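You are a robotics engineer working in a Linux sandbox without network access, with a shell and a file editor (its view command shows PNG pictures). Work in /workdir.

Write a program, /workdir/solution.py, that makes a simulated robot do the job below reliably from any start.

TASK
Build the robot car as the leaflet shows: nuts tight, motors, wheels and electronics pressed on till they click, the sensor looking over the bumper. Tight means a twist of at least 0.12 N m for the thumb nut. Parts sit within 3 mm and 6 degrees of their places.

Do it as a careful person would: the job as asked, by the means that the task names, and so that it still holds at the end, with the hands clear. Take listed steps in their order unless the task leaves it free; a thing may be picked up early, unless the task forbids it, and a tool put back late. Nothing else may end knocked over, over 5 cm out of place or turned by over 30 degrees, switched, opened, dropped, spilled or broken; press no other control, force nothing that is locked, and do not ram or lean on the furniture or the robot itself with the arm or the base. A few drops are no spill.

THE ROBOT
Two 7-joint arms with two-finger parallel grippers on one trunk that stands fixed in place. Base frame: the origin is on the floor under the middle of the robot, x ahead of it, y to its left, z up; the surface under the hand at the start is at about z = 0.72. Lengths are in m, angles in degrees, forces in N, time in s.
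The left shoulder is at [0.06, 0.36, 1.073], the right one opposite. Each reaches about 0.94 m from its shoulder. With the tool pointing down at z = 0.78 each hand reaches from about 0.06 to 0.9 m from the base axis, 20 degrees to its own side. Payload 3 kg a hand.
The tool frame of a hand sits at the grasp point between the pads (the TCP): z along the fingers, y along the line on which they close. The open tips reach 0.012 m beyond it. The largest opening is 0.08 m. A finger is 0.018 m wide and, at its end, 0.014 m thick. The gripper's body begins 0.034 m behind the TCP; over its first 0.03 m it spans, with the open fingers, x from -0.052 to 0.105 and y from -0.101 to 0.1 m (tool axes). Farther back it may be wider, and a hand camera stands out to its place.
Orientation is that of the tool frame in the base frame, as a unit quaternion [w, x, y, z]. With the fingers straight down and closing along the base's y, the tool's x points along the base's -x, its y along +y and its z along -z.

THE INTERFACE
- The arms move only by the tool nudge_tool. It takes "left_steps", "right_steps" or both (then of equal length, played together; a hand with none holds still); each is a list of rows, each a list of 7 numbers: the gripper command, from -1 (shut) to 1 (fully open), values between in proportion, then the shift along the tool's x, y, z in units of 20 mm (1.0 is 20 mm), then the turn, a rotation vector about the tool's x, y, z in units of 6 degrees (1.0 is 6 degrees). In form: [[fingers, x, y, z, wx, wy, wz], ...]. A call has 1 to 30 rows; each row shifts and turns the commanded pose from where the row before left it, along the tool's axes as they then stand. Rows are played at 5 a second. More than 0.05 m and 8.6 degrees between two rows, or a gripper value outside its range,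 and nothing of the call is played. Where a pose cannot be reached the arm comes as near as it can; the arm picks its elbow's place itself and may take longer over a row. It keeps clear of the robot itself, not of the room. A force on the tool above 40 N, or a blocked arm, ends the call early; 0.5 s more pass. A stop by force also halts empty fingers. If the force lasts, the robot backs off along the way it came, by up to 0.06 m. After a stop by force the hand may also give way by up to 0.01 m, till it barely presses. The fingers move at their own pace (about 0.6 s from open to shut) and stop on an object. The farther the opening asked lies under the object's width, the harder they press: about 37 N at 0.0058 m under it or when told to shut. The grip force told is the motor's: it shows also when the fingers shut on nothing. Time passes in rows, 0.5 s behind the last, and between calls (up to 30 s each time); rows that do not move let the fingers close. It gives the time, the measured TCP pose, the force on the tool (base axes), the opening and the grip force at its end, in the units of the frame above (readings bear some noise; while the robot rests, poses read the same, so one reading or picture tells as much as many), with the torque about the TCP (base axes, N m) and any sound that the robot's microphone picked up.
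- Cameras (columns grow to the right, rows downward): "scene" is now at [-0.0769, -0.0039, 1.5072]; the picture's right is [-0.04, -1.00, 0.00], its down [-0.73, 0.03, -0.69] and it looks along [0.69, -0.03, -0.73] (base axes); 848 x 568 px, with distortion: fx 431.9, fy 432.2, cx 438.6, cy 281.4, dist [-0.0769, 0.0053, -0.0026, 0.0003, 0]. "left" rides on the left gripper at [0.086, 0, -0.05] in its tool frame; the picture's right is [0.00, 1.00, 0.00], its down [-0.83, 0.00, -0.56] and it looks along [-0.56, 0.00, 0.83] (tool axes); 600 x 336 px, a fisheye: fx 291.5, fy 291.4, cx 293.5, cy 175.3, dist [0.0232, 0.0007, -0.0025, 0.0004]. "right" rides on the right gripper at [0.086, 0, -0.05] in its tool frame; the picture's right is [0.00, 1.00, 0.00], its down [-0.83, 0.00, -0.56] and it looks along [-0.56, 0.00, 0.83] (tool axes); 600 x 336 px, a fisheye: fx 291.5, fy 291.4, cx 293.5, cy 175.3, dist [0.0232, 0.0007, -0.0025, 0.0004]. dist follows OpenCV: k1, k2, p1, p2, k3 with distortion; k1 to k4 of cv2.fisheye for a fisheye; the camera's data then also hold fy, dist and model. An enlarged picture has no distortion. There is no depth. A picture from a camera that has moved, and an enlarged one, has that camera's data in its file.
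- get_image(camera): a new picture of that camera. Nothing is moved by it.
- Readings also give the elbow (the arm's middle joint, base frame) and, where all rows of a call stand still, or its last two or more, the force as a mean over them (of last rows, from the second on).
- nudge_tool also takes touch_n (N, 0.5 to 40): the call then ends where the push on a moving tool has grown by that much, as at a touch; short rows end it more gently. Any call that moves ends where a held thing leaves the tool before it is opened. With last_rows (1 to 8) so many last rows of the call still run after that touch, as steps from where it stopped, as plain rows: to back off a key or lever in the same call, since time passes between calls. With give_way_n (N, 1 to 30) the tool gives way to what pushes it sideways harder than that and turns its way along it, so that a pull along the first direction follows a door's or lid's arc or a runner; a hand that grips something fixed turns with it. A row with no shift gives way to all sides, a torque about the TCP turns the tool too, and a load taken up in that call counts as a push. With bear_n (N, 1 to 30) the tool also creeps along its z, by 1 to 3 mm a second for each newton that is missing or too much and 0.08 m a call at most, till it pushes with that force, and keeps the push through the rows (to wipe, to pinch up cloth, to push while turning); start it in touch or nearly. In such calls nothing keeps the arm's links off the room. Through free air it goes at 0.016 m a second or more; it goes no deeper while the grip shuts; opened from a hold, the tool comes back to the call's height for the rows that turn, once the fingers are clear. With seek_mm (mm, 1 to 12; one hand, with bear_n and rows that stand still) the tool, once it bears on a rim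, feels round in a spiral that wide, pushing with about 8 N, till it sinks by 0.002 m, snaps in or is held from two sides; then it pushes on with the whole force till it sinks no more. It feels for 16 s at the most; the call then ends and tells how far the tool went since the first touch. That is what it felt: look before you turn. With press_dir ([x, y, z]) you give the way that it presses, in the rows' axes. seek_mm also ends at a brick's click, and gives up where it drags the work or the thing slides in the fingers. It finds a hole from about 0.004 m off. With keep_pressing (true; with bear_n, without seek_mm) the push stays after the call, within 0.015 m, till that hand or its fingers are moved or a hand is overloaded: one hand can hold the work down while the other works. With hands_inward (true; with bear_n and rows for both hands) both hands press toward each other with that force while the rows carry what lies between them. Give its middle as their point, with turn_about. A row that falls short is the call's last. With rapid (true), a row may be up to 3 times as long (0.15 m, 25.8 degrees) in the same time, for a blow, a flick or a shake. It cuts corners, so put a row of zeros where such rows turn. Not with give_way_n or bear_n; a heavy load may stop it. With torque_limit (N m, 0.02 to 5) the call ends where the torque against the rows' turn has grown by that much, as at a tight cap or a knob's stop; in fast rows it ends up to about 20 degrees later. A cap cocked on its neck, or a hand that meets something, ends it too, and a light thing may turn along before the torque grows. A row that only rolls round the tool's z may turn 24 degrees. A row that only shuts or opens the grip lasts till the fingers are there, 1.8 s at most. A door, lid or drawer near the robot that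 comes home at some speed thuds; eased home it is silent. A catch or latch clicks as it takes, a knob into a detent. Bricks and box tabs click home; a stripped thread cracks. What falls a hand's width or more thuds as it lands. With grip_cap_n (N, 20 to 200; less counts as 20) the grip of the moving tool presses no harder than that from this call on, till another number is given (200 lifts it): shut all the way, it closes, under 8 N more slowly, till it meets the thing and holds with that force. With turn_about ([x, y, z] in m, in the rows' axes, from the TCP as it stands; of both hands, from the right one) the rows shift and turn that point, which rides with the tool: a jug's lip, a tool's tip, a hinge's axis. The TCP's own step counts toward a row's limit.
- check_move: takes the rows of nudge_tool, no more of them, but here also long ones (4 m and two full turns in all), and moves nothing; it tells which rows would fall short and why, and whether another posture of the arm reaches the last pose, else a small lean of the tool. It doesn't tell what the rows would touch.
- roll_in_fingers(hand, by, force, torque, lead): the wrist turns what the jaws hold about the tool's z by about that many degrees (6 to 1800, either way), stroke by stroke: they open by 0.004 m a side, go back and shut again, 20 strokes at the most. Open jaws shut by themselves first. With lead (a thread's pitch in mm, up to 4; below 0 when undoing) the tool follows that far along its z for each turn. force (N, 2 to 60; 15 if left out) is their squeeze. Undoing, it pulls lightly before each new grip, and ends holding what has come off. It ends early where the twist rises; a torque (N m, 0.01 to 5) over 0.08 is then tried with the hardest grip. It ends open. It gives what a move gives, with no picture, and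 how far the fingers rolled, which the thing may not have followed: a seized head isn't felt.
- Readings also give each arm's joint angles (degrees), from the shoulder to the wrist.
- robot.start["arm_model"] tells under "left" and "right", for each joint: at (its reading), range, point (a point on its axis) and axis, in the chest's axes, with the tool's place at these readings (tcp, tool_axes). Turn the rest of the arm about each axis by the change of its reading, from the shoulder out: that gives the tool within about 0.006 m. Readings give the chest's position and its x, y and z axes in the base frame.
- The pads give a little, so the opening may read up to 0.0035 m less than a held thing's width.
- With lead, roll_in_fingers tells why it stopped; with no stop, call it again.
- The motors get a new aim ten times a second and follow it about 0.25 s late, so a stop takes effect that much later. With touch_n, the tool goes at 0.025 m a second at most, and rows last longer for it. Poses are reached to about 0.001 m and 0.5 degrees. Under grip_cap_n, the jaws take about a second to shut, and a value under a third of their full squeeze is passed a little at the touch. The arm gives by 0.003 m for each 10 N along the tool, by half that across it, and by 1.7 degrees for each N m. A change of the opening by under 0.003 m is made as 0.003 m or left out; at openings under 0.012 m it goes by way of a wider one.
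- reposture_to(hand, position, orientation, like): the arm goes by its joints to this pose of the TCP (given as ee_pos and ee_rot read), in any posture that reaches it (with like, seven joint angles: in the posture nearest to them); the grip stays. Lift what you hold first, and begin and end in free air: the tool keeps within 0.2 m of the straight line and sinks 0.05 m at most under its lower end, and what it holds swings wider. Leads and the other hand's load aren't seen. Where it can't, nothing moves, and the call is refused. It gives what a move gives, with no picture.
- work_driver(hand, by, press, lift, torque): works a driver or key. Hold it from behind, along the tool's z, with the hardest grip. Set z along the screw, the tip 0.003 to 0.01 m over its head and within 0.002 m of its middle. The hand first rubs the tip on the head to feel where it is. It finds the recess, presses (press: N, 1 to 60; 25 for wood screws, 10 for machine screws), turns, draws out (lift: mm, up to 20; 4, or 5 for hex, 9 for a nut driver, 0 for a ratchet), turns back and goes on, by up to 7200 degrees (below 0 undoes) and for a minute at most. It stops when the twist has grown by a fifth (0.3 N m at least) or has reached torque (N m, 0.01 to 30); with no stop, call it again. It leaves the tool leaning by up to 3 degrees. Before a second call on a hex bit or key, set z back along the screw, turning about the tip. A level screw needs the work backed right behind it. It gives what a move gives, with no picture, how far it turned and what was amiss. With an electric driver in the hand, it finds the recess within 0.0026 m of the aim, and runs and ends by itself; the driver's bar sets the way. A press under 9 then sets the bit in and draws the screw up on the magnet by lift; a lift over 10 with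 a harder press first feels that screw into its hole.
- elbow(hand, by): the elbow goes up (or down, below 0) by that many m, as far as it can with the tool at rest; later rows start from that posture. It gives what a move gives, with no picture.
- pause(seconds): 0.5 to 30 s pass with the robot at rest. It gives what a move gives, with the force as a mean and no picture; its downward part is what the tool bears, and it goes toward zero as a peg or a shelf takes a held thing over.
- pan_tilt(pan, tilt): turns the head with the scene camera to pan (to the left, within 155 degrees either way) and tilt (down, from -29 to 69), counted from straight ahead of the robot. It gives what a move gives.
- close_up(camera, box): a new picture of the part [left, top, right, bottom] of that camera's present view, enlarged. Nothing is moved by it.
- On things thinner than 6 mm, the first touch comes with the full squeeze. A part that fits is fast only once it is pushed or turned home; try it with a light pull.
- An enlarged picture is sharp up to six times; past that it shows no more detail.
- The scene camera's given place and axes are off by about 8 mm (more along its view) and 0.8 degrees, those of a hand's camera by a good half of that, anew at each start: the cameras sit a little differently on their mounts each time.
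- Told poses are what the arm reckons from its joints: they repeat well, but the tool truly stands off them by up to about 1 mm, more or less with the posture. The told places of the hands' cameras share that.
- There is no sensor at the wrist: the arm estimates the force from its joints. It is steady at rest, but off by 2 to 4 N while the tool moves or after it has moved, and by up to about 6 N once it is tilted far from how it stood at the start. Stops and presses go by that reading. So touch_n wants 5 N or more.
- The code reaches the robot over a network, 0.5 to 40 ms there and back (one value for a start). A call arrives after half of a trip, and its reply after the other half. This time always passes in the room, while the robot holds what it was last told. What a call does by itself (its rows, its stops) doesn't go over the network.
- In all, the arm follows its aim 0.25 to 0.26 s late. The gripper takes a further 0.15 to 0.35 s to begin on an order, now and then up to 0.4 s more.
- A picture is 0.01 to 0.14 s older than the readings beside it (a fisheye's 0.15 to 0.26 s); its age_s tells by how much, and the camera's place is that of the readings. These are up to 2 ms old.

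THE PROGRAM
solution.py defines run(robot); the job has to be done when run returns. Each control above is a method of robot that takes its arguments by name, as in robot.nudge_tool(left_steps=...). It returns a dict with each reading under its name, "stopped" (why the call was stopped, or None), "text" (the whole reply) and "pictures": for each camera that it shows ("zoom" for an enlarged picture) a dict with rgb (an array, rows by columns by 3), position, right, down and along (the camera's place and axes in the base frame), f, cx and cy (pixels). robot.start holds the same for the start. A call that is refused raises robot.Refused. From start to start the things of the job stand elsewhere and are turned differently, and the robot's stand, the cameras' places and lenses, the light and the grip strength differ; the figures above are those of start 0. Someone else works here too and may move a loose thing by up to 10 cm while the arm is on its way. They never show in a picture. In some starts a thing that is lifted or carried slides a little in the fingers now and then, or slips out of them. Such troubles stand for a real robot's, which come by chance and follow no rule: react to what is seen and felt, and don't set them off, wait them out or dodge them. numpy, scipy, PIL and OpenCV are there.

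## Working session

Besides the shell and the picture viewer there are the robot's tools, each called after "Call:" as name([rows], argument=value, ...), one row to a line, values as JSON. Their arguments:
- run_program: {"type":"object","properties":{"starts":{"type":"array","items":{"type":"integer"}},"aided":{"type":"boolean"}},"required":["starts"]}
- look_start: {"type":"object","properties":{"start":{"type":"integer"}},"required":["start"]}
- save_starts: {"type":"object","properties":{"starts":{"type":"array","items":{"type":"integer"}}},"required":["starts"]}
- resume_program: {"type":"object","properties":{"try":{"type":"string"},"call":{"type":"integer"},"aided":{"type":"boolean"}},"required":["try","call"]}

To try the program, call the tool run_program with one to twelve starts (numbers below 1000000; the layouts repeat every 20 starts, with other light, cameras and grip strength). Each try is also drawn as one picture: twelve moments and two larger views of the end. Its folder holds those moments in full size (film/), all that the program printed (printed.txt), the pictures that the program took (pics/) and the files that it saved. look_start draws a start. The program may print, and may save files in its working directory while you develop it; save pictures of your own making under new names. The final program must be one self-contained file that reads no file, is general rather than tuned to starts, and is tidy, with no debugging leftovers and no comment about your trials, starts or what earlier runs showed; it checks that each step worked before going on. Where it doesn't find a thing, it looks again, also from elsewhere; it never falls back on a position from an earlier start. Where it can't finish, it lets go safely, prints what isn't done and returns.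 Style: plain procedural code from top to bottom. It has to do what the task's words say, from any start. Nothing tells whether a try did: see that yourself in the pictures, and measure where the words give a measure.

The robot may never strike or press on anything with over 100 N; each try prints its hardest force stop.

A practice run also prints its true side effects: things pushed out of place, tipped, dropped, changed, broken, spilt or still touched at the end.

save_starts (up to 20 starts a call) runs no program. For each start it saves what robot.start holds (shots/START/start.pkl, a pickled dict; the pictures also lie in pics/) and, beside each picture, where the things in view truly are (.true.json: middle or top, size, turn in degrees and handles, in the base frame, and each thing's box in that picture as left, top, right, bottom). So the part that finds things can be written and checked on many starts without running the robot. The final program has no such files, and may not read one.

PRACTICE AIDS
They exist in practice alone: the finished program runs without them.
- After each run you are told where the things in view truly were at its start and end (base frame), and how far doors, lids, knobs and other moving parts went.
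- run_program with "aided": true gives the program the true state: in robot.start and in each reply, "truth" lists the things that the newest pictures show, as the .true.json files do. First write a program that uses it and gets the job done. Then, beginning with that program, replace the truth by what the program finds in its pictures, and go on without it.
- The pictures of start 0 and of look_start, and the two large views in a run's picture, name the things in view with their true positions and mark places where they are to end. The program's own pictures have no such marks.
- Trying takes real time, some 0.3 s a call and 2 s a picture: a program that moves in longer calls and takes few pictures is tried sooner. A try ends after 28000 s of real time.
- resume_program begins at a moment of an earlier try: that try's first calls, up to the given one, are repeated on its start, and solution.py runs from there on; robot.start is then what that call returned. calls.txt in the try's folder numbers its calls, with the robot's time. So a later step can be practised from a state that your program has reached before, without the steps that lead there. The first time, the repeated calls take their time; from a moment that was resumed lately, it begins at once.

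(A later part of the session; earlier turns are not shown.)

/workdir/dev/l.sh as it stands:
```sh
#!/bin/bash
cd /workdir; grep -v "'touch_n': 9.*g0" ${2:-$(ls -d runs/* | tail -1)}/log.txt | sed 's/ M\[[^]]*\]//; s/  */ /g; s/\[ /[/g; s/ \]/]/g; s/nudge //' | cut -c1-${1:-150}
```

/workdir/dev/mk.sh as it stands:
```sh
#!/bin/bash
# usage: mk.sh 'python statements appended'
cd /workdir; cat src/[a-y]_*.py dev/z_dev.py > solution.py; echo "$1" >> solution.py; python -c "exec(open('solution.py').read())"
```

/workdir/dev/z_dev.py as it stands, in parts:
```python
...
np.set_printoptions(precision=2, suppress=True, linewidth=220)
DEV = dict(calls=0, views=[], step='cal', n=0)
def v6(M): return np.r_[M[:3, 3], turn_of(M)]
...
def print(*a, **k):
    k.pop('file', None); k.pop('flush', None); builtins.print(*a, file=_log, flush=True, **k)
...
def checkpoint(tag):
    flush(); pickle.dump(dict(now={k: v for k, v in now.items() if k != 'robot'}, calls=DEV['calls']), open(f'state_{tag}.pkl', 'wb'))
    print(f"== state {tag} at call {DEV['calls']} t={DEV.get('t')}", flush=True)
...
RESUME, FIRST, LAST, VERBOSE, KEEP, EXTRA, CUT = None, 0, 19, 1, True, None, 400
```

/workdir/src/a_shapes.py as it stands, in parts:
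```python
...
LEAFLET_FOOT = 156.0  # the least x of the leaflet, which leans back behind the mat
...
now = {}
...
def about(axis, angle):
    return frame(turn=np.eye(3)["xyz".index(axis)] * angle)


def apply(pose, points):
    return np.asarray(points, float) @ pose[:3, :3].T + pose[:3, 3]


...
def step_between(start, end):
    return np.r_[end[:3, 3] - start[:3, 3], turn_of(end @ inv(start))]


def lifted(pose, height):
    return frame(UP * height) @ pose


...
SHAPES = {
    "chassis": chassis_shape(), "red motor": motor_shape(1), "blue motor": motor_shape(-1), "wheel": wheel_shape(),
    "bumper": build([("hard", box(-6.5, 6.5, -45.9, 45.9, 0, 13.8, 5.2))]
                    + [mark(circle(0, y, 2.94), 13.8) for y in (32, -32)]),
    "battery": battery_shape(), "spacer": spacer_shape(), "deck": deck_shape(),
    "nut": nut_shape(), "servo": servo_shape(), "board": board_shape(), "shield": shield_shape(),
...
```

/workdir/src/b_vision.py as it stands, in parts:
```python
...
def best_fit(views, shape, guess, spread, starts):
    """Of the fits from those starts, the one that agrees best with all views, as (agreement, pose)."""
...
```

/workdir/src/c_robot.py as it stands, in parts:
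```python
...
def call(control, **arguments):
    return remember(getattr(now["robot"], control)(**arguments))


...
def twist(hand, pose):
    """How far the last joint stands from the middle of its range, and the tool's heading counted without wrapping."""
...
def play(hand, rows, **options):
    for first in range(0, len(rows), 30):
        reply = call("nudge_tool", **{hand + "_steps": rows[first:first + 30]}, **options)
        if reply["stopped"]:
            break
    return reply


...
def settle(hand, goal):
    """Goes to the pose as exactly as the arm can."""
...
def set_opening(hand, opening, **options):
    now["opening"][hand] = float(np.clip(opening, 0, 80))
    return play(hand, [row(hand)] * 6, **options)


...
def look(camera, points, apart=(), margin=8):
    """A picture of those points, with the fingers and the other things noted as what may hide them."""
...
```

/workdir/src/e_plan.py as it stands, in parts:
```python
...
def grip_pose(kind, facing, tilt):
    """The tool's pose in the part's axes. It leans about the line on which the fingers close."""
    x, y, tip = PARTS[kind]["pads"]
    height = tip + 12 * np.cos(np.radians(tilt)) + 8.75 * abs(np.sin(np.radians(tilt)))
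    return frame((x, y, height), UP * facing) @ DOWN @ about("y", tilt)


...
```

Call:
resume_program(try="017_start8", call=342)

```text
start 8: the program ran to its end; ended at 621 s after 24 calls; force stops 0; side effects: none; picture: runs/019_start8/film.png
truly, at the start (base frame, m): battery pack middle [0.522, 0.195, 0.749], turned -90.0 degrees; bumper bar middle [0.377, 0.165, 0.747], turned -90.0 degrees; upper deck middle [0.445, -0.328, 0.749], turned -90.0 degrees; deck spacer middle [0.522, 0.115, 0.753], turned -90.0 degrees; deck spacer middle [0.492, 0.07, 0.753], turned -90.0 degrees; deck spacer middle [0.462, 0.115, 0.753], turned -90.0 degrees; deck spacer middle [0.432, 0.07, 0.753], turned -90.0 degrees; red banded motor middle [0.612, 0.125, 0.751], turned -90.0 degrees; car wheel middle [0.611, 0.208, 0.773], turned -180.0 degrees; blue banded motor middle [0.612, -0.245, 0.751], turned -90.0 degrees; car wheel middle [0.611, -0.328, 0.773], turned 0.0 degrees; thumb nut middle [0.385, 0.018, 0.745], turned -90.0 degrees; thumb nut middle [0.385, -0.034, 0.745], turned -90.0 degrees; thumb nut middle [0.385, -0.086, 0.745], turned -90.0 degrees; thumb nut middle [0.385, -0.138, 0.745], turned -90.0 degrees; control board middle [0.502, -0.23, 0.752], turned -90.0 degrees
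truly, at the end (base frame, m): battery pack middle [0.5, -0.06, 0.777], turned -90.0 degrees; bumper bar middle [0.443, -0.061, 0.775], turned -89.0 degrees; upper deck middle [0.536, -0.06, 0.803], turned -90.0 degrees; deck spacer middle [0.609, -0.04, 0.781], turned -86.0 degrees; deck spacer middle [0.465, -0.079, 0.781], turned -176.0 degrees; deck spacer middle [0.465, -0.041, 0.781], turned -12.0 degrees; red banded motor middle [0.578, -0.021, 0.779], turned -89.0 degrees; car wheel middle [0.558, 0.005, 0.779], turned -180.0 degrees; blue banded motor middle [0.579, -0.097, 0.779], turned -89.0 degrees; car wheel middle [0.56, -0.124, 0.779], turned 2.0 degrees; thumb nut middle [0.385, 0.018, 0.745], turned -90.0 degrees; thumb nut middle [0.385, -0.034, 0.745], turned -90.0 degrees; thumb nut middle [0.385, -0.086, 0.745], turned -90.0 degrees; thumb nut middle [0.465, -0.079, 0.808], turned -150.0 degrees; control board middle [0.502, -0.23, 0.752], turned -90.0 degrees; driver shield middle [0.402, -0.23, 0.75], turned -90.0 degrees
```

```bash
cd /workdir; dev/l.sh 900
```

```text
== state 11 at call 342 t=None
 measure chassis [0.46 -0.1 0.16 0.05 0.02 0.52] [0.67, 0.63]
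 measure nut [-0. -0.36 0.76 0.06 0.03 0.] [0.62, 0.55]
 held nut [-0.41 -0.09 0.07 0.04 0.18 -0.01] [0.55] w17.2 loose [-0.66 0.42 -0.39] 0.55
 held nut [-0.17 -0.11 0.14 0.16 0.05 -0.] [0.43] w17.2 loose [-0.38 0.24 -0.27] 0.45
 #360 {'touch_n': 6} [0.1 -0.15 5.57 -0.14 0.14 -0.1] F[-1.9 1.6 4.] w17.2 g22.5 stopped in row 10: touch
 #361 {'bear_n': 5} [0.1 -0.15 5.57 -0.14 0.14 -0.1] F[-2.2 1.4 4.8] w17.2 g22.4 
== state nut at call 362 t=610.3
 #363 roll_ {'by': 30, 'lead': 0.8} [-0.03 -0.48 5.47 -0.06 0.2 -29.99] F[-2.4 -1.3 3.9] w28.4 g0.0 fingers rolled: 30.0 | strokes: 1
by 30 yaw change -29.892986081103558 dt 5.400000000000091 [465.4 -79.5 819.]
 #365 roll_ {'by': 30, 'lead': 0.8} [-0.32 -0.66 5.37 -0.09 0.25 -59.89] F[0.1 0. 2.] w28.4 g0.2 fingers rolled: 30.0 | strokes: 1
by 30 yaw change -29.898808124297545 dt 5.699999999999932 [465.3 -79.6 818.9]
```

```bash
cd /workdir; cat > /tmp/x.py <<'E'
RESUME="/workdir/runs/019_start8/state_nut.pkl"; FIRST=11; LAST=11; LEAFLET_FOOT=185; CUT=900
def EXTRA():
    hand='right'; goal=now['goal']; DEV['goal']=goal
    thing=next(t for t in now['things'] if t['on']=='right')
    def see():
        v=look(hand,apply(goal,SHAPES['nut']['points']),[thing],margin=20)
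        m,p=best_fit([v],SHAPES['nut'],lifted(goal,3),(.3,.3,5,.1,.1,.01),[lifted(goal,z) for z in range(7)])
        v['fits']['nut']=(SHAPES['nut'],p,None); print('seen',m,step_between(goal,p))
    see()
    for by in (100,200,360):
        a=twist(hand,now['tool'][hand])[1]; t=DEV.get('t',0)
        r=call('roll_in_fingers',hand=hand,by=by,lead=0.8)
        print('by',by,'yaw change',twist(hand,now['tool'][hand])[1]-a,'dt',DEV['t']-t,v6(now['tool'][hand])[:3])
        see()
    checkpoint('nut2')
E
dev/mk.sh "$(cat /tmp/x.py)"
```

```text
(no output)
```

Call:
resume_program(try="019_start8", call=362)

```text
start 8: the program ran to its end; ended at 619 s after 2 calls; force stops 0; side effects: none; picture: runs/020_start8/film.png
truly, at the start (base frame, m): battery pack middle [0.522, 0.195, 0.749], turned -90.0 degrees; bumper bar middle [0.377, 0.165, 0.747], turned -90.0 degrees; upper deck middle [0.445, -0.328, 0.749], turned -90.0 degrees; deck spacer middle [0.522, 0.115, 0.753], turned -90.0 degrees; deck spacer middle [0.492, 0.07, 0.753], turned -90.0 degrees; deck spacer middle [0.462, 0.115, 0.753], turned -90.0 degrees; deck spacer middle [0.432, 0.07, 0.753], turned -90.0 degrees; red banded motor middle [0.612, 0.125, 0.751], turned -90.0 degrees; car wheel middle [0.611, 0.208, 0.773], turned -180.0 degrees; blue banded motor middle [0.612, -0.245, 0.751], turned -90.0 degrees; car wheel middle [0.611, -0.328, 0.773], turned 0.0 degrees; thumb nut middle [0.385, 0.018, 0.745], turned -90.0 degrees; thumb nut middle [0.385, -0.034, 0.745], turned -90.0 degrees; thumb nut middle [0.385, -0.086, 0.745], turned -90.0 degrees; thumb nut middle [0.385, -0.138, 0.745], turned -90.0 degrees; control board middle [0.502, -0.23, 0.752],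 turned -90.0 degrees
truly, at the end (base frame, m): battery pack middle [0.5, -0.06, 0.777], turned -90.0 degrees; bumper bar middle [0.443, -0.061, 0.775], turned -89.0 degrees; upper deck middle [0.536, -0.06, 0.803], turned -90.0 degrees; deck spacer middle [0.609, -0.04, 0.781], turned -86.0 degrees; deck spacer middle [0.465, -0.079, 0.781], turned -176.0 degrees; deck spacer middle [0.464, -0.041, 0.781], turned -12.0 degrees; red banded motor middle [0.578, -0.021, 0.779], turned -89.0 degrees; car wheel middle [0.558, 0.005, 0.779], turned -180.0 degrees; blue banded motor middle [0.579, -0.097, 0.779], turned -89.0 degrees; car wheel middle [0.559, -0.124, 0.779], turned 2.0 degrees; thumb nut middle [0.385, 0.018, 0.745], turned -90.0 degrees; thumb nut middle [0.385, -0.034, 0.745], turned -90.0 degrees; thumb nut middle [0.385, -0.086, 0.745], turned -90.0 degrees; thumb nut middle [0.465, -0.079, 0.808], turned 170.0 degrees; control board middle [0.502, -0.23, 0.752], turned -90.0 degrees; driver shield middle [0.402, -0.23, 0.75], turned -90.0 degrees
EXCEPTION at step cal
```

```bash
cd /workdir; dev/l.sh 900
```

```text
== state 11 at call 362 t=None
seen 0.36623976 [0.32 0.03 5.44 -0.01 0.02 0.]
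 #364 roll_ {'by': 100, 'lead': 0.8} [-1.04 -0.71 5.46 0.56 0.15 -100.12] F[0.4 1. 4.4] w28.4 g0.0 fingers rolled: 100.0 | strokes: 2
Traceback (most recent call last):
 File "solution.py", line 1152, in run
 if EXTRA: EXTRA()
 ~~~~~^^
 File "solution.py", line 1168, in EXTRA
 print('by',by,'yaw change',twist(hand,now['tool'][hand])[1]-a,'dt',DEV['t']-t,v6(now['tool'][hand])[:3])
 ~~~~~~~~^~
TypeError: unsupported operand type(s) for -: 'float' and 'NoneType'
```

```bash
cd /workdir; sed -i "s/DEV = dict(calls=0,/DEV = dict(t=0, calls=0,/" dev/z_dev.py; sed -i "s/for by in (100,200,360):/for by in (360,80,720):/; s/,v6(now\['tool'\]\[hand\])\[:3\])/,v6(now['tool'][hand])[:3],r['right_joint angles'])/" /tmp/x.py; dev/mk.sh "$(cat /tmp/x.py)"
```

```text
(no output)
```

Call:
resume_program(try="019_start8", call=362)

```text
start 8: the program ran to its end; ended at 699 s after 7 calls; force stops 0; side effects: rv deck is still touched; picture: runs/021_start8/film.png
truly, at the start (base frame, m): battery pack middle [0.522, 0.195, 0.749], turned -90.0 degrees; bumper bar middle [0.377, 0.165, 0.747], turned -90.0 degrees; upper deck middle [0.445, -0.328, 0.749], turned -90.0 degrees; deck spacer middle [0.522, 0.115, 0.753], turned -90.0 degrees; deck spacer middle [0.492, 0.07, 0.753], turned -90.0 degrees; deck spacer middle [0.462, 0.115, 0.753], turned -90.0 degrees; deck spacer middle [0.432, 0.07, 0.753], turned -90.0 degrees; red banded motor middle [0.612, 0.125, 0.751], turned -90.0 degrees; car wheel middle [0.611, 0.208, 0.773], turned -180.0 degrees; blue banded motor middle [0.612, -0.245, 0.751], turned -90.0 degrees; car wheel middle [0.611, -0.328, 0.773], turned 0.0 degrees; thumb nut middle [0.385, 0.018, 0.745], turned -90.0 degrees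; thumb nut middle [0.385, -0.034, 0.745], turned -90.0 degrees; thumb nut middle [0.385, -0.086, 0.745], turned -90.0 degrees; thumb nut middle [0.385, -0.138, 0.745], turned -90.0 degrees; control board middle [0.502, -0.23, 0.752], turned -90.0 degrees
truly, at the end (base frame, m): battery pack middle [0.501, -0.06, 0.777], turned -90.0 degrees; bumper bar middle [0.443, -0.06, 0.775], turned -90.0 degrees; upper deck middle [0.537, -0.06, 0.803], turned -90.0 degrees; deck spacer middle [0.609, -0.041, 0.781], turned -86.0 degrees; deck spacer middle [0.466, -0.079, 0.781], turned -177.0 degrees; deck spacer middle [0.466, -0.041, 0.781], turned -13.0 degrees; red banded motor middle [0.579, -0.022, 0.779], turned -90.0 degrees; car wheel middle [0.559, 0.004, 0.779], turned 180.0 degrees; car wheel middle [0.559, -0.124, 0.779], turned 1.0 degrees; thumb nut middle [0.385, 0.018, 0.745], turned -90.0 degrees; thumb nut middle [0.385, -0.034, 0.745], turned -90.0 degrees; thumb nut middle [0.385, -0.086, 0.745], turned -90.0 degrees; thumb nut middle [0.465, -0.079, 0.806], turned -167.0 degrees; control board middle [0.502, -0.23, 0.752], turned -90.0 degrees; driver shield middle [0.402, -0.23, 0.75], turned -90.0 degrees; scanner servo middle [0.449, 0.225, 0.756], turned -90.0 degrees
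```

```bash
cd /workdir; dev/l.sh 900
```

```text
== state 11 at call 362 t=0
seen 0.36192632 [0.02 0.03 5.41 -0.01 0.01 -0.]
 #364 roll_ {'by': 360, 'lead': 0.8} [-0.3 -0.18 4.97 -0.25 -0.2 0.01] F[-1.6 0.7 3.9] w28.4 g0.1 fingers rolled: 360.0 | strokes: 4
by 360 yaw change 0.11458922904594715 dt 639.7 [464.9 -79.3 818.5] [48.4, 18.9, -12.2, 138.5, 9.5, 22.9, 27.4]
seen 0.33345377 [0.11 -0.01 4.78 -0. 0.03 -0.]
 #366 roll_ {'by': 80, 'lead': 0.8} [-0.56 0.17 4.87 0.22 0.02 -80.01] F[-1.3 0.5 2.3] w28.4 g0.0 fingers rolled: 80.0 | strokes: 2
by 80 yaw change -80.02267808182012 dt 8.5 [465.1 -78.8 818.4] [58.2, 20.1, -21.0, 138.1, 17.3, 23.6, 101.9]
seen 0.50149405 [-0.21 0.27 4.98 0.02 0.01 0.]
 #368 roll_ {'by': 720, 'lead': 0.8} [-0.82 1.03 3.77 -0.03 0.64 -80.01] F[-1. -0.4 2.7] w28.1 g0.0 fingers rolled: 720.0 | strokes: 5
by 720 yaw change -1.4210854715202004e-14 dt 50.299999999999955 [465. -78. 817.3] [61.1, 20.8, -23.6, 137.6, 20.4, 24.7, 99.6]
seen 0.5286532 [-0.42 0.11 2.9 0.01 0. 0.]
== state nut2 at call 369 t=698.5
```

```bash
cd /workdir; for d in runs/008_* runs/015* runs/017* runs/019* runs/021*; do echo $d $(stat -c %y $d/solution.py | cut -c12-19) $(ls -tr $d/pics | head -1) $(stat -c %y $d/pics/$(ls -tr $d/pics | head -1) | cut -c12-19) $(stat -c %y $d/pics/$(ls -tr $d/pics | tail -1) | cut -c12-19) $(stat -c %y $d/film.png | cut -c12-19) $(tail -1 $d/calls.txt); done; grep -o "M\[[^]]*\]" runs/021_start8/log.txt runs/019_start8/log.txt; ls -l --time-style=full-iso runs/021_start8/pics runs/021_start8/*.pkl runs/021_start8/log.txt| cut -c30-; nproc; ps aux --sort=-%cpu | head -5
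```

```text
runs/008_start12 03:07:37 053_zoom.png 00:00:00 00:00:00 00:00:00 48 51.7 s nudge_tool
runs/008_start16 03:07:38 054_zoom.png 00:00:00 00:00:00 00:00:00 48 53.0 s nudge_tool
runs/008_start26 03:08:01 054_zoom.png 00:00:00 00:00:00 00:00:00 48 49.8 s nudge_tool
runs/008_start35 03:07:38 054_zoom.png 00:00:00 00:00:00 00:00:00 48 51.9 s nudge_tool
runs/008_start38 03:08:05 054_zoom.png 00:00:00 00:00:00 00:00:00 48 52.8 s nudge_tool
runs/008_start4 03:08:02 054_zoom.png 00:00:00 00:00:00 00:00:00 48 50.2 s nudge_tool
runs/008_start7 03:07:37 055_zoom.png 00:00:00 00:00:00 00:00:00 48 54.1 s nudge_tool
runs/008_start9 03:08:05 055_zoom.png 00:00:00 00:00:00 00:00:00 48 52.9 s nudge_tool
runs/015_start8 03:58:05 199_zoom.png 00:00:00 00:00:00 00:00:00 174 307.9 s nudge_tool
runs/017_start8 04:08:27 388_zoom.png 00:00:00 00:00:00 00:00:00 342 582.0 s close_up
runs/019_start8 04:28:55 416_zoom.png 00:00:00 00:00:00 00:00:00 366 621.4 s close_up
runs/021_start8 04:32:23 422_zoom.png 00:00:00 00:00:00 00:00:00 369 698.6 s close_up
runs/021_start8/log.txt:M[-0.22, -0.12, 0.1]
runs/021_start8/log.txt:M[-0.1, -0.33, 0.17]
runs/021_start8/log.txt:M[-0.08, -0.21, -0.1]
runs/019_start8/log.txt:M[-0.11, 0.1, 0.15]
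runs/019_start8/log.txt:M[-0.3, -0.27, 0.08]
runs/019_start8/log.txt:M[-0.32, -0.28, 0.08]
runs/019_start8/log.txt:M[0.12, -0.28, 0.17]
runs/019_start8/log.txt:M[-0.05, -0.01, 0.19]
123 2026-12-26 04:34:46.673696286 +0000 runs/021_start8/log.txt
650 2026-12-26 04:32:25.055056127 +0000 runs/021_start8/state_11.pkl
650 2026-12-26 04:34:46.673696286 +0000 runs/021_start8/state_nut2.pkl



95 1970-01-01 00:00:00.000000000 +0000 413_zoom.json
43 1970-01-01 00:00:00.000000000 +0000 413_zoom.png
95 1970-01-01 00:00:00.000000000 +0000 414_zoom.json
26 1970-01-01 00:00:00.000000000 +0000 414_zoom.png
99 1970-01-01 00:00:00.000000000 +0000 416_zoom.json
66 1970-01-01 00:00:00.000000000 +0000 416_zoom.png
98 1970-01-01 00:00:00.000000000 +0000 419_zoom.json
94 1970-01-01 00:00:00.000000000 +0000 419_zoom.png
97 1970-01-01 00:00:00.000000000 +0000 422_zoom.json
38 1970-01-01 00:00:00.000000000 +0000 422_zoom.png
2
USER       PID %CPU %MEM    VSZ   RSS TTY      STAT START   TIME COMMAND
agent     3828  3.7  0.0   5756  3052 ?        S    04:36   0:00 bash /dev/fd/3
root         1  0.4  0.3  65632 13156 ?        S<Ll 02:35   0:34 /process_api --firecracker-init --addr 0.0.0.0:2024 --max-ws-buffer-size 32768 --block-local-connections --log-vsock-port 5002 --control-vsock-port 5001 --listen-vsock-port 2024 --tcp-readiness-only --auth-required
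root      1436  0.2  0.0      0     0 ?        I    03:00   0:16 [kdamond.0]
```

```bash
cd /workdir; stat -c '%y %n' runs/017_start8/state_*.pkl runs/015_start8/state_*.pkl runs/015_start8/solution.py | sort | cut -c12-19,36-
```

```text
03:58:05 runs/015_start8/solution.py
03:59:32 runs/015_start8/state_0.pkl
04:00:19 runs/015_start8/state_1.pkl
04:01:02 runs/015_start8/state_2.pkl
04:01:51 runs/015_start8/state_3.pkl
04:02:41 runs/015_start8/state_4.pkl
04:11:13 runs/017_start8/state_4.pkl
04:12:35 runs/017_start8/state_5.pkl
04:13:26 runs/017_start8/state_6.pkl
04:14:03 runs/017_start8/state_7.pkl
04:14:43 runs/017_start8/state_8.pkl
04:15:18 runs/017_start8/state_9.pkl
04:15:58 runs/017_start8/state_10.pkl
04:16:42 runs/017_start8/state_11.pkl
```

```bash
cd /workdir; cat > /tmp/x.py <<'E'
RESUME="/workdir/runs/019_start8/state_nut.pkl"; FIRST=11; LAST=11; LEAFLET_FOOT=185; CUT=900
def EXTRA():
    hand='right'; goal=now['goal']; DEV['goal']=goal
    thing=next(t for t in now['things'] if t['on']=='right')
    def see():
        v=look(hand,apply(goal,SHAPES['nut']['points']),[thing],margin=20)
        m,p=best_fit([v],SHAPES['nut'],lifted(goal,3),(.3,.3,5,.1,.1,.01),[lifted(goal,z) for z in range(7)])
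        v['fits']['nut']=(SHAPES['nut'],p,None); print('seen',m,step_between(goal,p),DEV['t'],time.time()%10000)
    see()
    def R(o,w): return [o/40-1,0,0,0,0,0,w/6]
    shut,opn=14.5,23
    now['opening'][hand]=shut
    play(hand,[R(shut,20),R(shut,20),R(opn,0)]); now['opening'][hand]=opn
    h=5.5-0.8*40/360; done=40
    while h>0.75:
        start=lifted(goal,h)@about('z',-5.5+36)@grip_pose('nut',0,0)
        settle(hand,start)
        r=play(hand,([R(shut,0)]+[R(shut,24)]*3+[R(opn,0)]+[R(opn,-24)]*3)*3)
        h-=0.8*216/360; done+=216
        print(done,'h %.2f'%h,step_between(start,now['tool'][hand]),now['force'][hand],DEV['t'],r['stopped'])
        if done in (256,1120): see()
    see()
    checkpoint('nut2')
    for k in range(9):
        settle(hand,lifted(goal,0)@about('z',-5.5+32)@grip_pose('nut',0,0))
        r=call('roll_in_fingers',hand=hand,by=64,lead=0.8,torque=0.18)
        if r['stopped']: break
        set_opening(hand,opn)
    see()
    checkpoint('nut3')
E
dev/mk.sh "$(cat /tmp/x.py)"
```

```text
(no output)
```

Call:
resume_program(try="019_start8", call=362)

```text
start 8: the program ran to its end; ended at 841 s after 68 calls; force stops 0; side effects: none; picture: runs/022_start8/film.png
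truly, at the start (base frame, m): battery pack middle [0.522, 0.195, 0.749], turned -90.0 degrees; bumper bar middle [0.377, 0.165, 0.747], turned -90.0 degrees; upper deck middle [0.445, -0.328, 0.749], turned -90.0 degrees; deck spacer middle [0.522, 0.115, 0.753], turned -90.0 degrees; deck spacer middle [0.492, 0.07, 0.753], turned -90.0 degrees; deck spacer middle [0.462, 0.115, 0.753], turned -90.0 degrees; deck spacer middle [0.432, 0.07, 0.753], turned -90.0 degrees; red banded motor middle [0.612, 0.125, 0.751], turned -90.0 degrees; car wheel middle [0.611, 0.208, 0.773], turned -180.0 degrees; blue banded motor middle [0.612, -0.245, 0.751], turned -90.0 degrees; car wheel middle [0.611, -0.328, 0.773], turned 0.0 degrees; thumb nut middle [0.385, 0.018, 0.745], turned -90.0 degrees; thumb nut middle [0.385, -0.034, 0.745], turned -90.0 degrees; thumb nut middle [0.385, -0.086, 0.745], turned -90.0 degrees; thumb nut middle [0.385, -0.138, 0.745], turned -90.0 degrees; control board middle [0.502, -0.23, 0.752], turned -90.0 degrees
truly, at the end (base frame, m): battery pack middle [0.501, -0.06, 0.777], turned -90.0 degrees; bumper bar middle [0.444, -0.059, 0.775], turned -90.0 degrees; upper deck middle [0.538, -0.06, 0.803], turned -90.0 degrees; deck spacer middle [0.61, -0.041, 0.781], turned -87.0 degrees; deck spacer middle [0.465, -0.079, 0.781], turned -175.0 degrees; deck spacer middle [0.466, -0.041, 0.781], turned -12.0 degrees; red banded motor middle [0.58, -0.022, 0.779], turned -90.0 degrees; car wheel middle [0.56, 0.004, 0.779], turned 179.0 degrees; blue banded motor middle [0.579, -0.098, 0.779], turned -90.0 degrees; car wheel middle [0.559, -0.125, 0.779], turned 1.0 degrees; thumb nut middle [0.385, 0.018, 0.745], turned -90.0 degrees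; thumb nut middle [0.385, -0.034, 0.745], turned -90.0 degrees; thumb nut middle [0.385, -0.086, 0.745], turned -90.0 degrees; thumb nut middle [0.466, -0.079, 0.803], turned -110.0 degrees; control board middle [0.503, -0.23, 0.752], turned -90.0 degrees; driver shield middle [0.402, -0.23, 0.75], turned -90.0 degrees
```

```bash
cd /workdir; dev/l.sh 900
```

```text
== state 11 at call 362 t=0
seen 0.35899743 [0.02 0.03 5.42 -0.01 0.01 -0.] 0 9889.01478433609
256 h 4.93 [-0.53 0.53 -0.48 0.16 -0.32 0.51] [-0.8 -0.2 1.8] 624.2 None
seen 0.3773356 [-0.03 0.24 5.4 -0.03 0.04 0.] 624.2 9907.22197341919
472 h 4.45 [-0.13 0.03 -0.1 0.05 -0.35 0.15] [-1.1 0.9 2.8] 636.7 None
688 h 3.97 [-0.63 -0.47 0.58 -0.06 -0.38 0.51] [-2. 1.4 2.8] 645.2 None
904 h 3.49 [-0.53 -0.47 -0.34 -0.16 -0.05 -0.22] [-0.9 -2. 1.4] 654.9 None
1120 h 3.01 [-0.93 0.23 0.14 -0.3 0.03 0.15] [-0.8 1.5 3.5] 663.2 None
seen 0.41840804 [-0.1 0.52 3.86 -0.03 0.04 0.] 663.2 9961.023694992065
1336 h 2.53 [-0.03 0.03 -0.58 -0.2 -0.3 0.51] [-0.1 0.3 2.9] 674.9 None
1552 h 2.05 [0.07 0.03 0.2 0. 0.24 -0.11] [-2.8 -1.4 1.7] 684.1 None
1768 h 1.57 [-0.13 0.93 0.08 -0.27 -0.08 0.15] [-1.2 0.1 3.5] 696.4 None
1984 h 1.09 [-0.03 0.13 0.36 0.03 0.12 0.98] [-1.2 0.9 1.4] 708.9 None
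2200 h 0.61 [0.27 0.13 0.54 0.03 0.12 0.62] [-1.4 1. 2.8] 719.3 None
seen 0.4017888 [0.06 0.42 1.53 -0.03 0.04 0.] 719.3 45.8869526386261
== state nut2 at call 395 t=719.3
 #398 roll_ {'by': 64, 'lead': 0.8, 'torque': 0.18} [-0.71 -0.52 -1.03 -0.16 0.33 -37.39] F[-2.1 -0.2 2.6] w27.5 g0.0 fingers rolled: 64.0 | strokes: 2
 #401 roll_ {'by': 64, 'lead': 0.8, 'torque': 0.18} [-0.66 -1.07 -0.63 -0.27 0.1 -37.65] F[-3.5 -1.3 3.4] w27.8 g0.1 fingers rolled: 64.0 | strokes: 2
 #405 roll_ {'by': 64, 'lead': 0.8, 'torque': 0.18} [-0.75 -0.05 -1.04 0.07 0.56 -37.39] F[-0.6 0.8 2.7] w27.6 g0.0 fingers rolled: 64.0 | strokes: 2
 #409 roll_ {'by': 64, 'lead': 0.8, 'torque': 0.18} [-0.83 -0.88 -0.43 0.08 0.1 -37.17] F[-2.4 0.5 2.4] w28.1 g0.1 fingers rolled: 64.0 | strokes: 2
 #412 roll_ {'by': 64, 'lead': 0.8, 'torque': 0.18} [-0.47 0.2 -0.13 -0.16 0.56 -37.17] F[-3.6 -1.4 3.5] w27.7 g0.1 fingers rolled: 64.0 | strokes: 2
 #415 roll_ {'by': 64, 'lead': 0.8, 'torque': 0.18} [-0.74 -0.52 -0.73 -0.16 0.45 -37.5] F[-2.5 0.3 3.3] w27.6 g0.0 fingers rolled: 64.0 | strokes: 2
 #419 roll_ {'by': 64, 'lead': 0.8, 'torque': 0.18} [-0.57 -0.41 -0.83 -0.16 0.56 -37.39] F[-3.7 -0.9 3.4] w27.4 g0.0 fingers rolled: 64.0 | strokes: 2
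 #423 roll_ {'by': 64, 'lead': 0.8, 'torque': 0.18} [-0.72 -0.55 -1.03 -0.27 0.33 -37.54] F[-2.5 -1.2 2.4] w27.4 g0.2 fingers rolled: 64.0 | strokes: 2
 #428 roll_ {'by': 64, 'lead': 0.8, 'torque': 0.18} [-0.62 -0.06 -0.63 -0.27 0.33 -37.9] F[-3.3 -1.3 3.4] w27.7 g0.0 fingers rolled: 64.0 | strokes: 2
seen 0.45553276 [0.13 0.28 1.13 0.02 0.02 0.] 841.3 233.36760187149048
== state nut3 at call 430 t=841.3
```

```bash
cd /workdir; cat > /tmp/x.py <<'E'
RESUME="/workdir/runs/022_start8/state_nut3.pkl"; FIRST=11; LAST=11; LEAFLET_FOOT=185; CUT=900
def EXTRA():
    hand='right'; goal=now['goal']; DEV['goal']=goal
    thing=next(t for t in now['things'] if t['on']=='right')
    def see():
        v=look(hand,apply(goal,SHAPES['nut']['points']),[thing],margin=20)
        m,p=best_fit([v],SHAPES['nut'],lifted(goal,3),(.3,.3,5,.1,.1,.01),[lifted(goal,z) for z in range(7)])
        v['fits']['nut']=(SHAPES['nut'],p,None); print('seen',m,step_between(goal,p),DEV['t'],time.time()%10000)
    def R(o,w): return [o/40-1,0,0,0,0,0,w/6]
    shut,opn=14.5,23
    def back(): now['opening'][hand]=opn; settle(hand,lifted(goal,0)@about('z',-5.5+32)@grip_pose('nut',0,0))
    for k in range(7):
        back()
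        r=call('roll_in_fingers',hand=hand,by=64,lead=0.8,torque=0.18)
        if r['stopped']: print(r['stopped']); print(r['text'][-700:]); break
    see()
    back(); r=call('roll_in_fingers',hand=hand,by=64,lead=0.8,torque=0.18); print(r['stopped'])
    for g in (14.5,14.5,14.5,0,0,0):
        back(); now['opening'][hand]=g
        play(hand,[R(g,0)]*3,touch_n=40)
        r=play(hand,[R(g,24)]*3,touch_n=40)
        set_opening(hand,opn)
    see()
    back(); r=call('roll_in_fingers',hand=hand,by=64,lead=0.8,torque=0.18); print(r['stopped'])
    back(); r=call('roll_in_fingers',hand=hand,by=64,lead=0.8,torque=0.4); print(r['stopped'])
    checkpoint('nut4')
E
dev/mk.sh "$(cat /tmp/x.py)"
```

```text
(no output)
```

Call:
resume_program(try="022_start8", call=430)

```text
start 8: the program ran to its end; ended at 1025 s after 65 calls; force stops 0; side effects: rv deck is still touched; picture: runs/023_start8/film.png
truly, at the start (base frame, m): battery pack middle [0.522, 0.195, 0.749], turned -90.0 degrees; bumper bar middle [0.377, 0.165, 0.747], turned -90.0 degrees; upper deck middle [0.445, -0.328, 0.749], turned -90.0 degrees; deck spacer middle [0.522, 0.115, 0.753], turned -90.0 degrees; deck spacer middle [0.492, 0.07, 0.753], turned -90.0 degrees; deck spacer middle [0.462, 0.115, 0.753], turned -90.0 degrees; deck spacer middle [0.432, 0.07, 0.753], turned -90.0 degrees; red banded motor middle [0.612, 0.125, 0.751], turned -90.0 degrees; car wheel middle [0.611, 0.208, 0.773], turned -180.0 degrees; blue banded motor middle [0.612, -0.245, 0.751], turned -90.0 degrees; car wheel middle [0.611, -0.328, 0.773], turned 0.0 degrees; thumb nut middle [0.385, 0.018, 0.745], turned -90.0 degrees; thumb nut middle [0.385, -0.034, 0.745], turned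 -90.0 degrees; thumb nut middle [0.385, -0.086, 0.745], turned -90.0 degrees; thumb nut middle [0.385, -0.138, 0.745], turned -90.0 degrees; control board middle [0.502, -0.23, 0.752], turned -90.0 degrees
truly, at the end (base frame, m): battery pack middle [0.501, -0.06, 0.777], turned -90.0 degrees; bumper bar middle [0.444, -0.06, 0.775], turned -90.0 degrees; upper deck middle [0.538, -0.06, 0.803], turned -90.0 degrees; deck spacer middle [0.61, -0.041, 0.781], turned -86.0 degrees; deck spacer middle [0.466, -0.079, 0.781], turned -175.0 degrees; deck spacer middle [0.466, -0.041, 0.781], turned -12.0 degrees; red banded motor middle [0.58, -0.022, 0.779], turned -90.0 degrees; car wheel middle [0.56, 0.004, 0.779], turned 180.0 degrees; blue banded motor middle [0.579, -0.098, 0.779], turned -90.0 degrees; car wheel middle [0.56, -0.125, 0.779], turned 1.0 degrees; thumb nut middle [0.385, 0.018, 0.745], turned -90.0 degrees; thumb nut middle [0.385, -0.034, 0.745], turned -90.0 degrees; thumb nut middle [0.385, -0.086, 0.745], turned -90.0 degrees; thumb nut middle [0.466, -0.079, 0.803], turned -119.0 degrees; control board middle [0.503, -0.23, 0.752], turned -90.0 degrees; driver shield middle [0.402, -0.23, 0.75], turned -90.0 degrees
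```

```bash
cd /workdir; sed 's/  */ /g' $(ls -d runs/* | tail -1)/log.txt | cut -c1-500
```

```text
== state 11 at call 430 t=0
 #432 roll_ {'by': 64, 'lead': 0.8, 'torque': 0.18} [ -0.46 0.13 -0.53 -0.28 0.1 -37.03] F[-2.5 0.3 2.6] M[-0.21, -0.14, 0.12] w27.8 g0.0 fingers rolled: 64.0 | strokes: 2
 #434 roll_ {'by': 64, 'lead': 0.8, 'torque': 0.18} [ -0.4 -1. -0.84 -0.16 0.68 -37.64] F[-2.9 -1.2 4.3] M[-0.06, -0.03, 0.1] w27.4 g0.1 fingers rolled: 64.0 | strokes: 2
 #437 roll_ {'by': 64, 'lead': 0.8, 'torque': 0.18} [ -0.49 -0.36 -0.93 -0.28 0.21 -37.18] F[-1.9 -1.6 3.4] M[-0.02, 0.01, 0.19] w27.7 g0.0 fingers rolled: 64.0 | strokes: 2
 #440 roll_ {'by': 64, 'lead': 0.8, 'torque': 0.18} [ -0.59 -0.16 -0.93 -0.27 0.21 -37.39] F[-3.2 -0.4 3.9] M[-0.12, -0.12, 0.13] w27.8 g0.1 fingers rolled: 64.0 | strokes: 2
 #443 roll_ {'by': 64, 'lead': 0.8, 'torque': 0.18} [ -0.85 -0.24 -0.93 -0.28 0.45 -37.39] F[-3.3 -1. 3.8] M[-0.08, -0.17, 0.15] w27.7 g0.0 fingers rolled: 64.0 | strokes: 2
 #446 roll_ {'by': 64, 'lead': 0.8, 'torque': 0.18} [ -0.93 0.31 -0.34 -0.04 0.45 -37.39] F[-2.7 -1.4 2.5] M[-0.06, -0.07, 0.1] w27.8 g0.0 fingers rolled: 64.0 | strokes: 2
 #449 roll_ {'by': 64, 'lead': 0.8, 'torque': 0.18} [ -0.69 -0.76 -1.03 -0.27 0.21 -37.39] F[-3.8 -0.8 3.2] M[-0.02, -0.2, 0.12] w27.8 g0.1 fingers rolled: 64.0 | strokes: 2
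seen 0.44634897 [0.02 0.37 0.65 0.01 0. 0. ] 928.0 767.5344858169556
 #453 roll_ {'by': 64, 'lead': 0.8, 'torque': 0.18} [ -1.09 0.63 -0.34 -0.04 0.68 -37.39] F[-2. -0.3 3.3] M[-0.07, -0.28, 0.1] w28.1 g0.0 fingers rolled: 64.0 | strokes: 2
None
 #455 nudge {'touch_n': 40} [ 0.15 0.04 -0.43 -0.07 0.08 26.4 ] F[-1.1 1.2 2.2] M[-0.07, -0.06, 0.08] w17.3 g16.5 
 #456 nudge {'touch_n': 40} [ 0.35 -0.11 -0.53 -0.02 0.34 -45.59] F[-0.9 0.4 3.6] M[-0.11, -0.11, 0.11] w17.0 g15.8 
 #459 nudge {'touch_n': 40} [ 0.62 0.63 -0.63 -0.08 0.2 26.51] F[-0.7 -0.8 3.5] M[-0.05, -0.1, 0.04] w17.3 g15.9 
 #460 nudge {'touch_n': 40} [ 0.26 -0.11 -0.63 -0.02 0.34 -45.33] F[-1.1 -2.2 2.5] M[-0.14, -0.11, 0.19] w17.0 g15.7 
 #466 nudge {'touch_n': 40} [ 0.35 0.18 -0.43 -0.65 0.19 26.85] F[-1.8 -1.1 3.3] M[0.06, -0.16, 0.11] w17.3 g16.3 
 #467 nudge {'touch_n': 40} [ 0.07 -0.15 -0.53 -0.14 0.23 -45.48] F[-1.3 -0.2 5. ] M[0.08, -0.18, 0.2] w17.0 g15.7 
 #471 nudge {'touch_n': 40} [ 0.42 -0.17 -0.23 -0.08 0.2 26.38] F[-0.6 2.2 3.4] M[-0.03, -0.06, 0.09] w17.0 g27.0 
 #472 nudge {'touch_n': 40} [ 0.34 -0.67 -0.34 0.1 0.46 -45.84] F[-1.2 1.8 3.8] M[-0.18, -0.19, 0.05] w16.8 g26.7 
 #476 nudge {'touch_n': 40} [-0.13 -0.24 -0.84 -0.31 0.43 26.63] F[-0.6 0.6 3.2] M[-0.18, 0.03, 0.05] w17.0 g27.1 
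 #477 nudge {'touch_n': 40} [ 0.43 0.1 -0.64 -0.02 0.46 -45.48] F[-2. 0.5 3.5] M[-0.14, -0.32, 0.22] w17.0 g27.0 
 #483 nudge {'touch_n': 40} [ 0.78 0.32 0.07 -0.54 0.08 26.74] F[-1.5 -0.6 3.5] M[0.05, -0.2, 0.13] w17.0 g27.0 
 #484 nudge {'touch_n': 40} [ 0.46 0.02 0.17 -0.25 0.23 -45.59] F[-1.3 0.3 3.6] M[0.04, -0.18, 0.2] w17.0 g27.1 
seen 0.44927537 [0.19 0.2 0.6 0.01 0.02 0. ] 996.6 868.7439925670624
 #490 roll_ {'by': 64, 'lead': 0.8, 'torque': 0.18} [ -0.74 0.29 -0.93 -0.16 0.45 -37.28] F[-2.4 -1.1 3.8] M[-0.08, -0.13, 0.11] w27.8 g0.0 fingers rolled: 64.0 | strokes: 2
None
 #495 roll_ {'by': 64, 'lead': 0.8, 'torque': 0.4} [ -0.78 -0.13 -1.33 -0.16 0.21 -37.28] F[-2.2 -0.4 2. ] M[-0.15, -0.15, 0.1] w28.1 g0.2 fingers rolled: 64.0 | strokes: 2
None
== state nut4 at call 495 t=1025.4
```

```bash
cd /workdir; cat > /tmp/x.py <<'E'
RESUME="/workdir/runs/022_start8/state_nut3.pkl"; FIRST=11; LAST=11; LEAFLET_FOOT=185; CUT=900; VERBOSE=0
def EXTRA():
    hand='right'; goal=now['goal']; DEV['goal']=goal
    def truth():
        r=call('get_image',camera='right'); T=r['truth']
        if isinstance(T,dict): T=T.get('right',T); T=T['things'] if isinstance(T,dict) else T
        n=[t for t in T if t['name']=='thumb nut' and t['centre'][2]>0.79]
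        return [(t['yaw'],t['centre'][2]) for t in n][:1] or T
    def R(o,w): return [o/40-1,0,0,0,0,0,w/6]
    shut,opn=14.5,23
    def back(): now['opening'][hand]=opn; settle(hand,lifted(goal,0)@about('z',-5.5+32)@grip_pose('nut',0,0))
    print(truth())
    for g in (14.5,)*8+(0,)*3:
        back(); now['opening'][hand]=g
        m0=play(hand,[R(g,0)]*2)['right_moment'][2]
        r=play(hand,[R(g,20)]*3); m1=r['right_moment'][2]
        m2=play(hand,[R(g,0)]*3)['right_moment'][2]
        m3=set_opening(hand,opn)['right_moment'][2]
        print(g,r['right_grasp_force'],m0,m1,m2,m3,truth())
E
dev/mk.sh "$(cat /tmp/x.py)"
```

```text
(no output)
```

Call:
resume_program(try="022_start8", call=430, aided=true)

```text
start 8: the program ran to its end; ended at 939 s after 72 calls; force stops 0; side effects: none; picture: runs/024_start8/film.png
truly, at the start (base frame, m): battery pack middle [0.522, 0.195, 0.749], turned -90.0 degrees; bumper bar middle [0.377, 0.165, 0.747], turned -90.0 degrees; upper deck middle [0.445, -0.328, 0.749], turned -90.0 degrees; deck spacer middle [0.522, 0.115, 0.753], turned -90.0 degrees; deck spacer middle [0.492, 0.07, 0.753], turned -90.0 degrees; deck spacer middle [0.462, 0.115, 0.753], turned -90.0 degrees; deck spacer middle [0.432, 0.07, 0.753], turned -90.0 degrees; red banded motor middle [0.612, 0.125, 0.751], turned -90.0 degrees; car wheel middle [0.611, 0.208, 0.773], turned -180.0 degrees; blue banded motor middle [0.612, -0.245, 0.751], turned -90.0 degrees; car wheel middle [0.611, -0.328, 0.773], turned 0.0 degrees; thumb nut middle [0.385, 0.018, 0.745], turned -90.0 degrees; thumb nut middle [0.385, -0.034, 0.745], turned -90.0 degrees; thumb nut middle [0.385, -0.086, 0.745], turned -90.0 degrees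; thumb nut middle [0.385, -0.138, 0.745], turned -90.0 degrees; control board middle [0.502, -0.23, 0.752], turned -90.0 degrees
truly, at the end (base frame, m): battery pack middle [0.501, -0.06, 0.777], turned -90.0 degrees; bumper bar middle [0.443, -0.06, 0.775], turned -90.0 degrees; upper deck middle [0.538, -0.059, 0.803], turned -90.0 degrees; deck spacer middle [0.61, -0.041, 0.781], turned -86.0 degrees; deck spacer middle [0.465, -0.079, 0.781], turned -175.0 degrees; deck spacer middle [0.465, -0.041, 0.781], turned -11.0 degrees; red banded motor middle [0.579, -0.022, 0.779], turned -90.0 degrees; car wheel middle [0.559, 0.004, 0.779], turned 180.0 degrees; blue banded motor middle [0.579, -0.098, 0.779], turned -90.0 degrees; car wheel middle [0.56, -0.124, 0.779], turned 1.0 degrees; thumb nut middle [0.385, 0.018, 0.745], turned -90.0 degrees; thumb nut middle [0.385, -0.034, 0.745], turned -90.0 degrees; thumb nut middle [0.385, -0.086, 0.745], turned -90.0 degrees; thumb nut middle [0.466, -0.079, 0.803], turned -120.0 degrees; control board middle [0.503, -0.23, 0.752], turned -90.0 degrees; driver shield middle [0.402, -0.23, 0.75], turned -90.0 degrees
```

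```bash
cd /workdir; sed 's/  */ /g' $(ls -d runs/* | tail -1)/log.txt | cut -c1-500
```

```text
== state 11 at call 430 t=0
[(-110.0, 0.803)]
14.5 15.2 0.02 0.01 0.05 0.08 [(-110.0, 0.803)]
14.5 15.2 0.11 0.19 0.19 0.17 [(-111.0, 0.803)]
14.5 15.5 0.11 0.02 0.0 0.03 [(-111.0, 0.803)]
14.5 14.7 0.08 0.07 0.05 0.09 [(-112.0, 0.803)]
14.5 15.3 0.13 0.02 0.04 0.15 [(-111.0, 0.803)]
14.5 15.7 0.2 0.04 0.04 0.07 [(-112.0, 0.803)]
14.5 16.6 0.09 0.03 0.0 0.05 [(-113.0, 0.803)]
14.5 15.8 0.1 0.13 0.11 0.15 [(-113.0, 0.803)]
0 27.3 0.19 0.05 0.04 0.1 [(-119.0, 0.803)]
0 27.2 0.18 0.05 0.0 0.07 [(-119.0, 0.803)]
0 26.5 0.08 0.23 0.09 0.13 [(-120.0, 0.803)]
```

```bash
cd /workdir; cat > /tmp/x.py <<'E'
RESUME="/workdir/runs/022_start8/state_nut3.pkl"; FIRST=11; LAST=11; LEAFLET_FOOT=185; CUT=900; VERBOSE=0
def EXTRA():
    hand='right'; goal=now['goal']; DEV['goal']=goal
    def truth():
        r=call('get_image',camera='right'); T=r['truth']
        if isinstance(T,dict): T=T.get('right',T); T=T['things'] if isinstance(T,dict) else T
        n=[t for t in T if t['name']=='thumb nut' and t['centre'][2]>0.79]
        return [(t['yaw'],t['centre'][2]) for t in n][:1] or T
    def R(o,w): return [o/40-1,0,0,0,0,0,w/6]
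    shut,opn=14.5,23
    def back(a=32): now['opening'][hand]=opn; settle(hand,lifted(goal,1)@about('z',-5.5+a)@grip_pose('nut',0,0))
    def yaw(): return twist(hand,now['tool'][hand])[1]
    for g,lim in ((opn,.05),(opn,.1),(opn,.15),(0,.1),(0,.15),(0,.2),(0,.3),(0,.4)):
        back(); play(hand,[R(opn,5)]*2); now['opening'][hand]=g; play(hand,[R(g,0)]*2); a=yaw()
        r=play(hand,[R(g,4)]*10,torque_limit=lim)
        print(g,lim,'turned %.1f'%(a-yaw()),r['right_moment'])
        set_opening(hand,opn)
    print(truth())
    for undo in (60,25):
        back(-30); play(hand,[R(0,0)]+[R(0,-undo/3)]*3+[R(opn,0)]); print('undone',truth())
        back(40); r=call('roll_in_fingers',hand=hand,by=85,lead=0.8,torque=0.16); print(r['stopped'],truth())
E
dev/mk.sh "$(cat /tmp/x.py)"
```

```text
(no output)
```

Call:
resume_program(try="022_start8", call=430, aided=true)

```text
start 8: the program ran to its end; ended at 938 s after 60 calls; force stops 0; side effects: rv deck is still touched; picture: runs/025_start8/film.png
truly, at the start (base frame, m): battery pack middle [0.522, 0.195, 0.749], turned -90.0 degrees; bumper bar middle [0.377, 0.165, 0.747], turned -90.0 degrees; upper deck middle [0.445, -0.328, 0.749], turned -90.0 degrees; deck spacer middle [0.522, 0.115, 0.753], turned -90.0 degrees; deck spacer middle [0.492, 0.07, 0.753], turned -90.0 degrees; deck spacer middle [0.462, 0.115, 0.753], turned -90.0 degrees; deck spacer middle [0.432, 0.07, 0.753], turned -90.0 degrees; red banded motor middle [0.612, 0.125, 0.751], turned -90.0 degrees; car wheel middle [0.611, 0.208, 0.773], turned -180.0 degrees; blue banded motor middle [0.612, -0.245, 0.751], turned -90.0 degrees; car wheel middle [0.611, -0.328, 0.773], turned 0.0 degrees; thumb nut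 middle [0.385, 0.018, 0.745], turned -90.0 degrees; thumb nut middle [0.385, -0.034, 0.745], turned -90.0 degrees; thumb nut middle [0.385, -0.086, 0.745], turned -90.0 degrees; thumb nut middle [0.385, -0.138, 0.745], turned -90.0 degrees; control board middle [0.502, -0.23, 0.752], turned -90.0 degrees
truly, at the end (base frame, m): battery pack middle [0.501, -0.059, 0.777], turned -91.0 degrees; bumper bar middle [0.444, -0.059, 0.775], turned -90.0 degrees; upper deck middle [0.538, -0.06, 0.803], turned -90.0 degrees; deck spacer middle [0.61, -0.041, 0.781], turned -87.0 degrees; deck spacer middle [0.465, -0.078, 0.781], turned -176.0 degrees; deck spacer middle [0.466, -0.041, 0.781], turned -12.0 degrees; red banded motor middle [0.58, -0.022, 0.779], turned -90.0 degrees; car wheel middle [0.56, 0.004, 0.779], turned 179.0 degrees; blue banded motor middle [0.579, -0.098, 0.779], turned -90.0 degrees; car wheel middle [0.559, -0.125, 0.779], turned 0.0 degrees; thumb nut middle [0.385, 0.018, 0.745], turned -90.0 degrees; thumb nut middle [0.385, -0.034, 0.745], turned -90.0 degrees; thumb nut middle [0.385, -0.086, 0.745], turned -90.0 degrees; thumb nut middle [0.466, -0.078, 0.803], turned -106.0 degrees; control board middle [0.503, -0.23, 0.752], turned -90.0 degrees; driver shield middle [0.402, -0.23, 0.75], turned -90.0 degrees
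```

```bash
cd /workdir; sed 's/  */ /g' $(ls -d runs/* | tail -1)/log.txt | cut -c1-400
```

```text
== state 11 at call 430 t=0
 #434 nudge {'torque_limit': 0.05} [ 0.36 -0.37 0.17 -0.04 0.01 8.39] F[-0.9 0.7 2.8] M[-0.28, -0.05, 0.14] w22.7 g0.2 stopped in row 4: the torque grew by the amount asked; the commanded pose is now the measured one
23 0.05 turned 8.2 [-0.28, -0.05, 0.14]
23 0.1 turned 40.1 [-0.44, -0.22, 0.13]
23 0.15 turned 40.1 [-0.01, -0.19, 0.13]
 #450 nudge {'torque_limit': 0.1} [ 0.25 -0.08 0.46 -0.17 0.45 14.5 ] F[-1.4 -0.9 3. ] M[-0.15, -0.14, -0.11] w17.0 g27.3 stopped in row 2: the torque grew by the amount asked; the commanded pose is now the measured one
0 0.1 turned 1.8 [-0.15, -0.14, -0.11]
 #455 nudge {'torque_limit': 0.15} [ 0.24 -0.09 0.36 -0.17 0.46 12.54] F[-1.8 1.2 1.9] M[-0.11, -0.35, 0.09] w17.0 g27.3 stopped in row 3: the torque grew by the amount asked; the commanded pose is now the measured one
0 0.15 turned 3.9 [-0.11, -0.35, 0.09]
 #460 nudge {'torque_limit': 0.2} [ 0.15 -0.22 0.26 -0.28 0.46 12.77] F[-0.4 -0.6 2. ] M[-0.01, -0.21, -0.02] w17.0 g27.0 stopped in row 3: the torque grew by the amount asked; the commanded pose is now the measured one
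0 0.2 turned 3.9 [-0.01, -0.21, -0.02]
 #465 nudge {'torque_limit': 0.3} [-0.23 0.26 0.27 -0.27 0.35 9.08] F[-1.7 -0.7 5. ] M[-0.17, -0.14, 0.14] w16.7 g26.9 stopped in row 4: the torque grew by the amount asked; the commanded pose is now the measured one
0 0.3 turned 7.2 [-0.17, -0.14, 0.14]
0 0.4 turned 39.7 [-0.23, -0.12, 0.29]
[(-114.0, 0.803)]
undone [(-54.0, 0.803)]
 #480 roll_ {'by': 85, 'lead': 0.8, 'torque': 0.16} [ -1.24 -1.89 0.07 -0.36 0.47 -50.36] F[-6.1 -3.3 5.2] M[-0.16, -0.16, -0.07] w27.1 g0.1 fingers rolled: 85.0 | strokes: 2
None [(-103.0, 0.803)]
undone [(-78.0, 0.803)]
 #489 roll_ {'by': 85, 'lead': 0.8, 'torque': 0.16} [ -1.06 -1.09 0.66 0.12 0.35 -50.72] F[-3.4 -2.8 4.1] M[-0.02, -0.14, 0.06] w26.3 g0.0 fingers rolled: 85.0 | strokes: 2
None [(-106.0, 0.803)]
```

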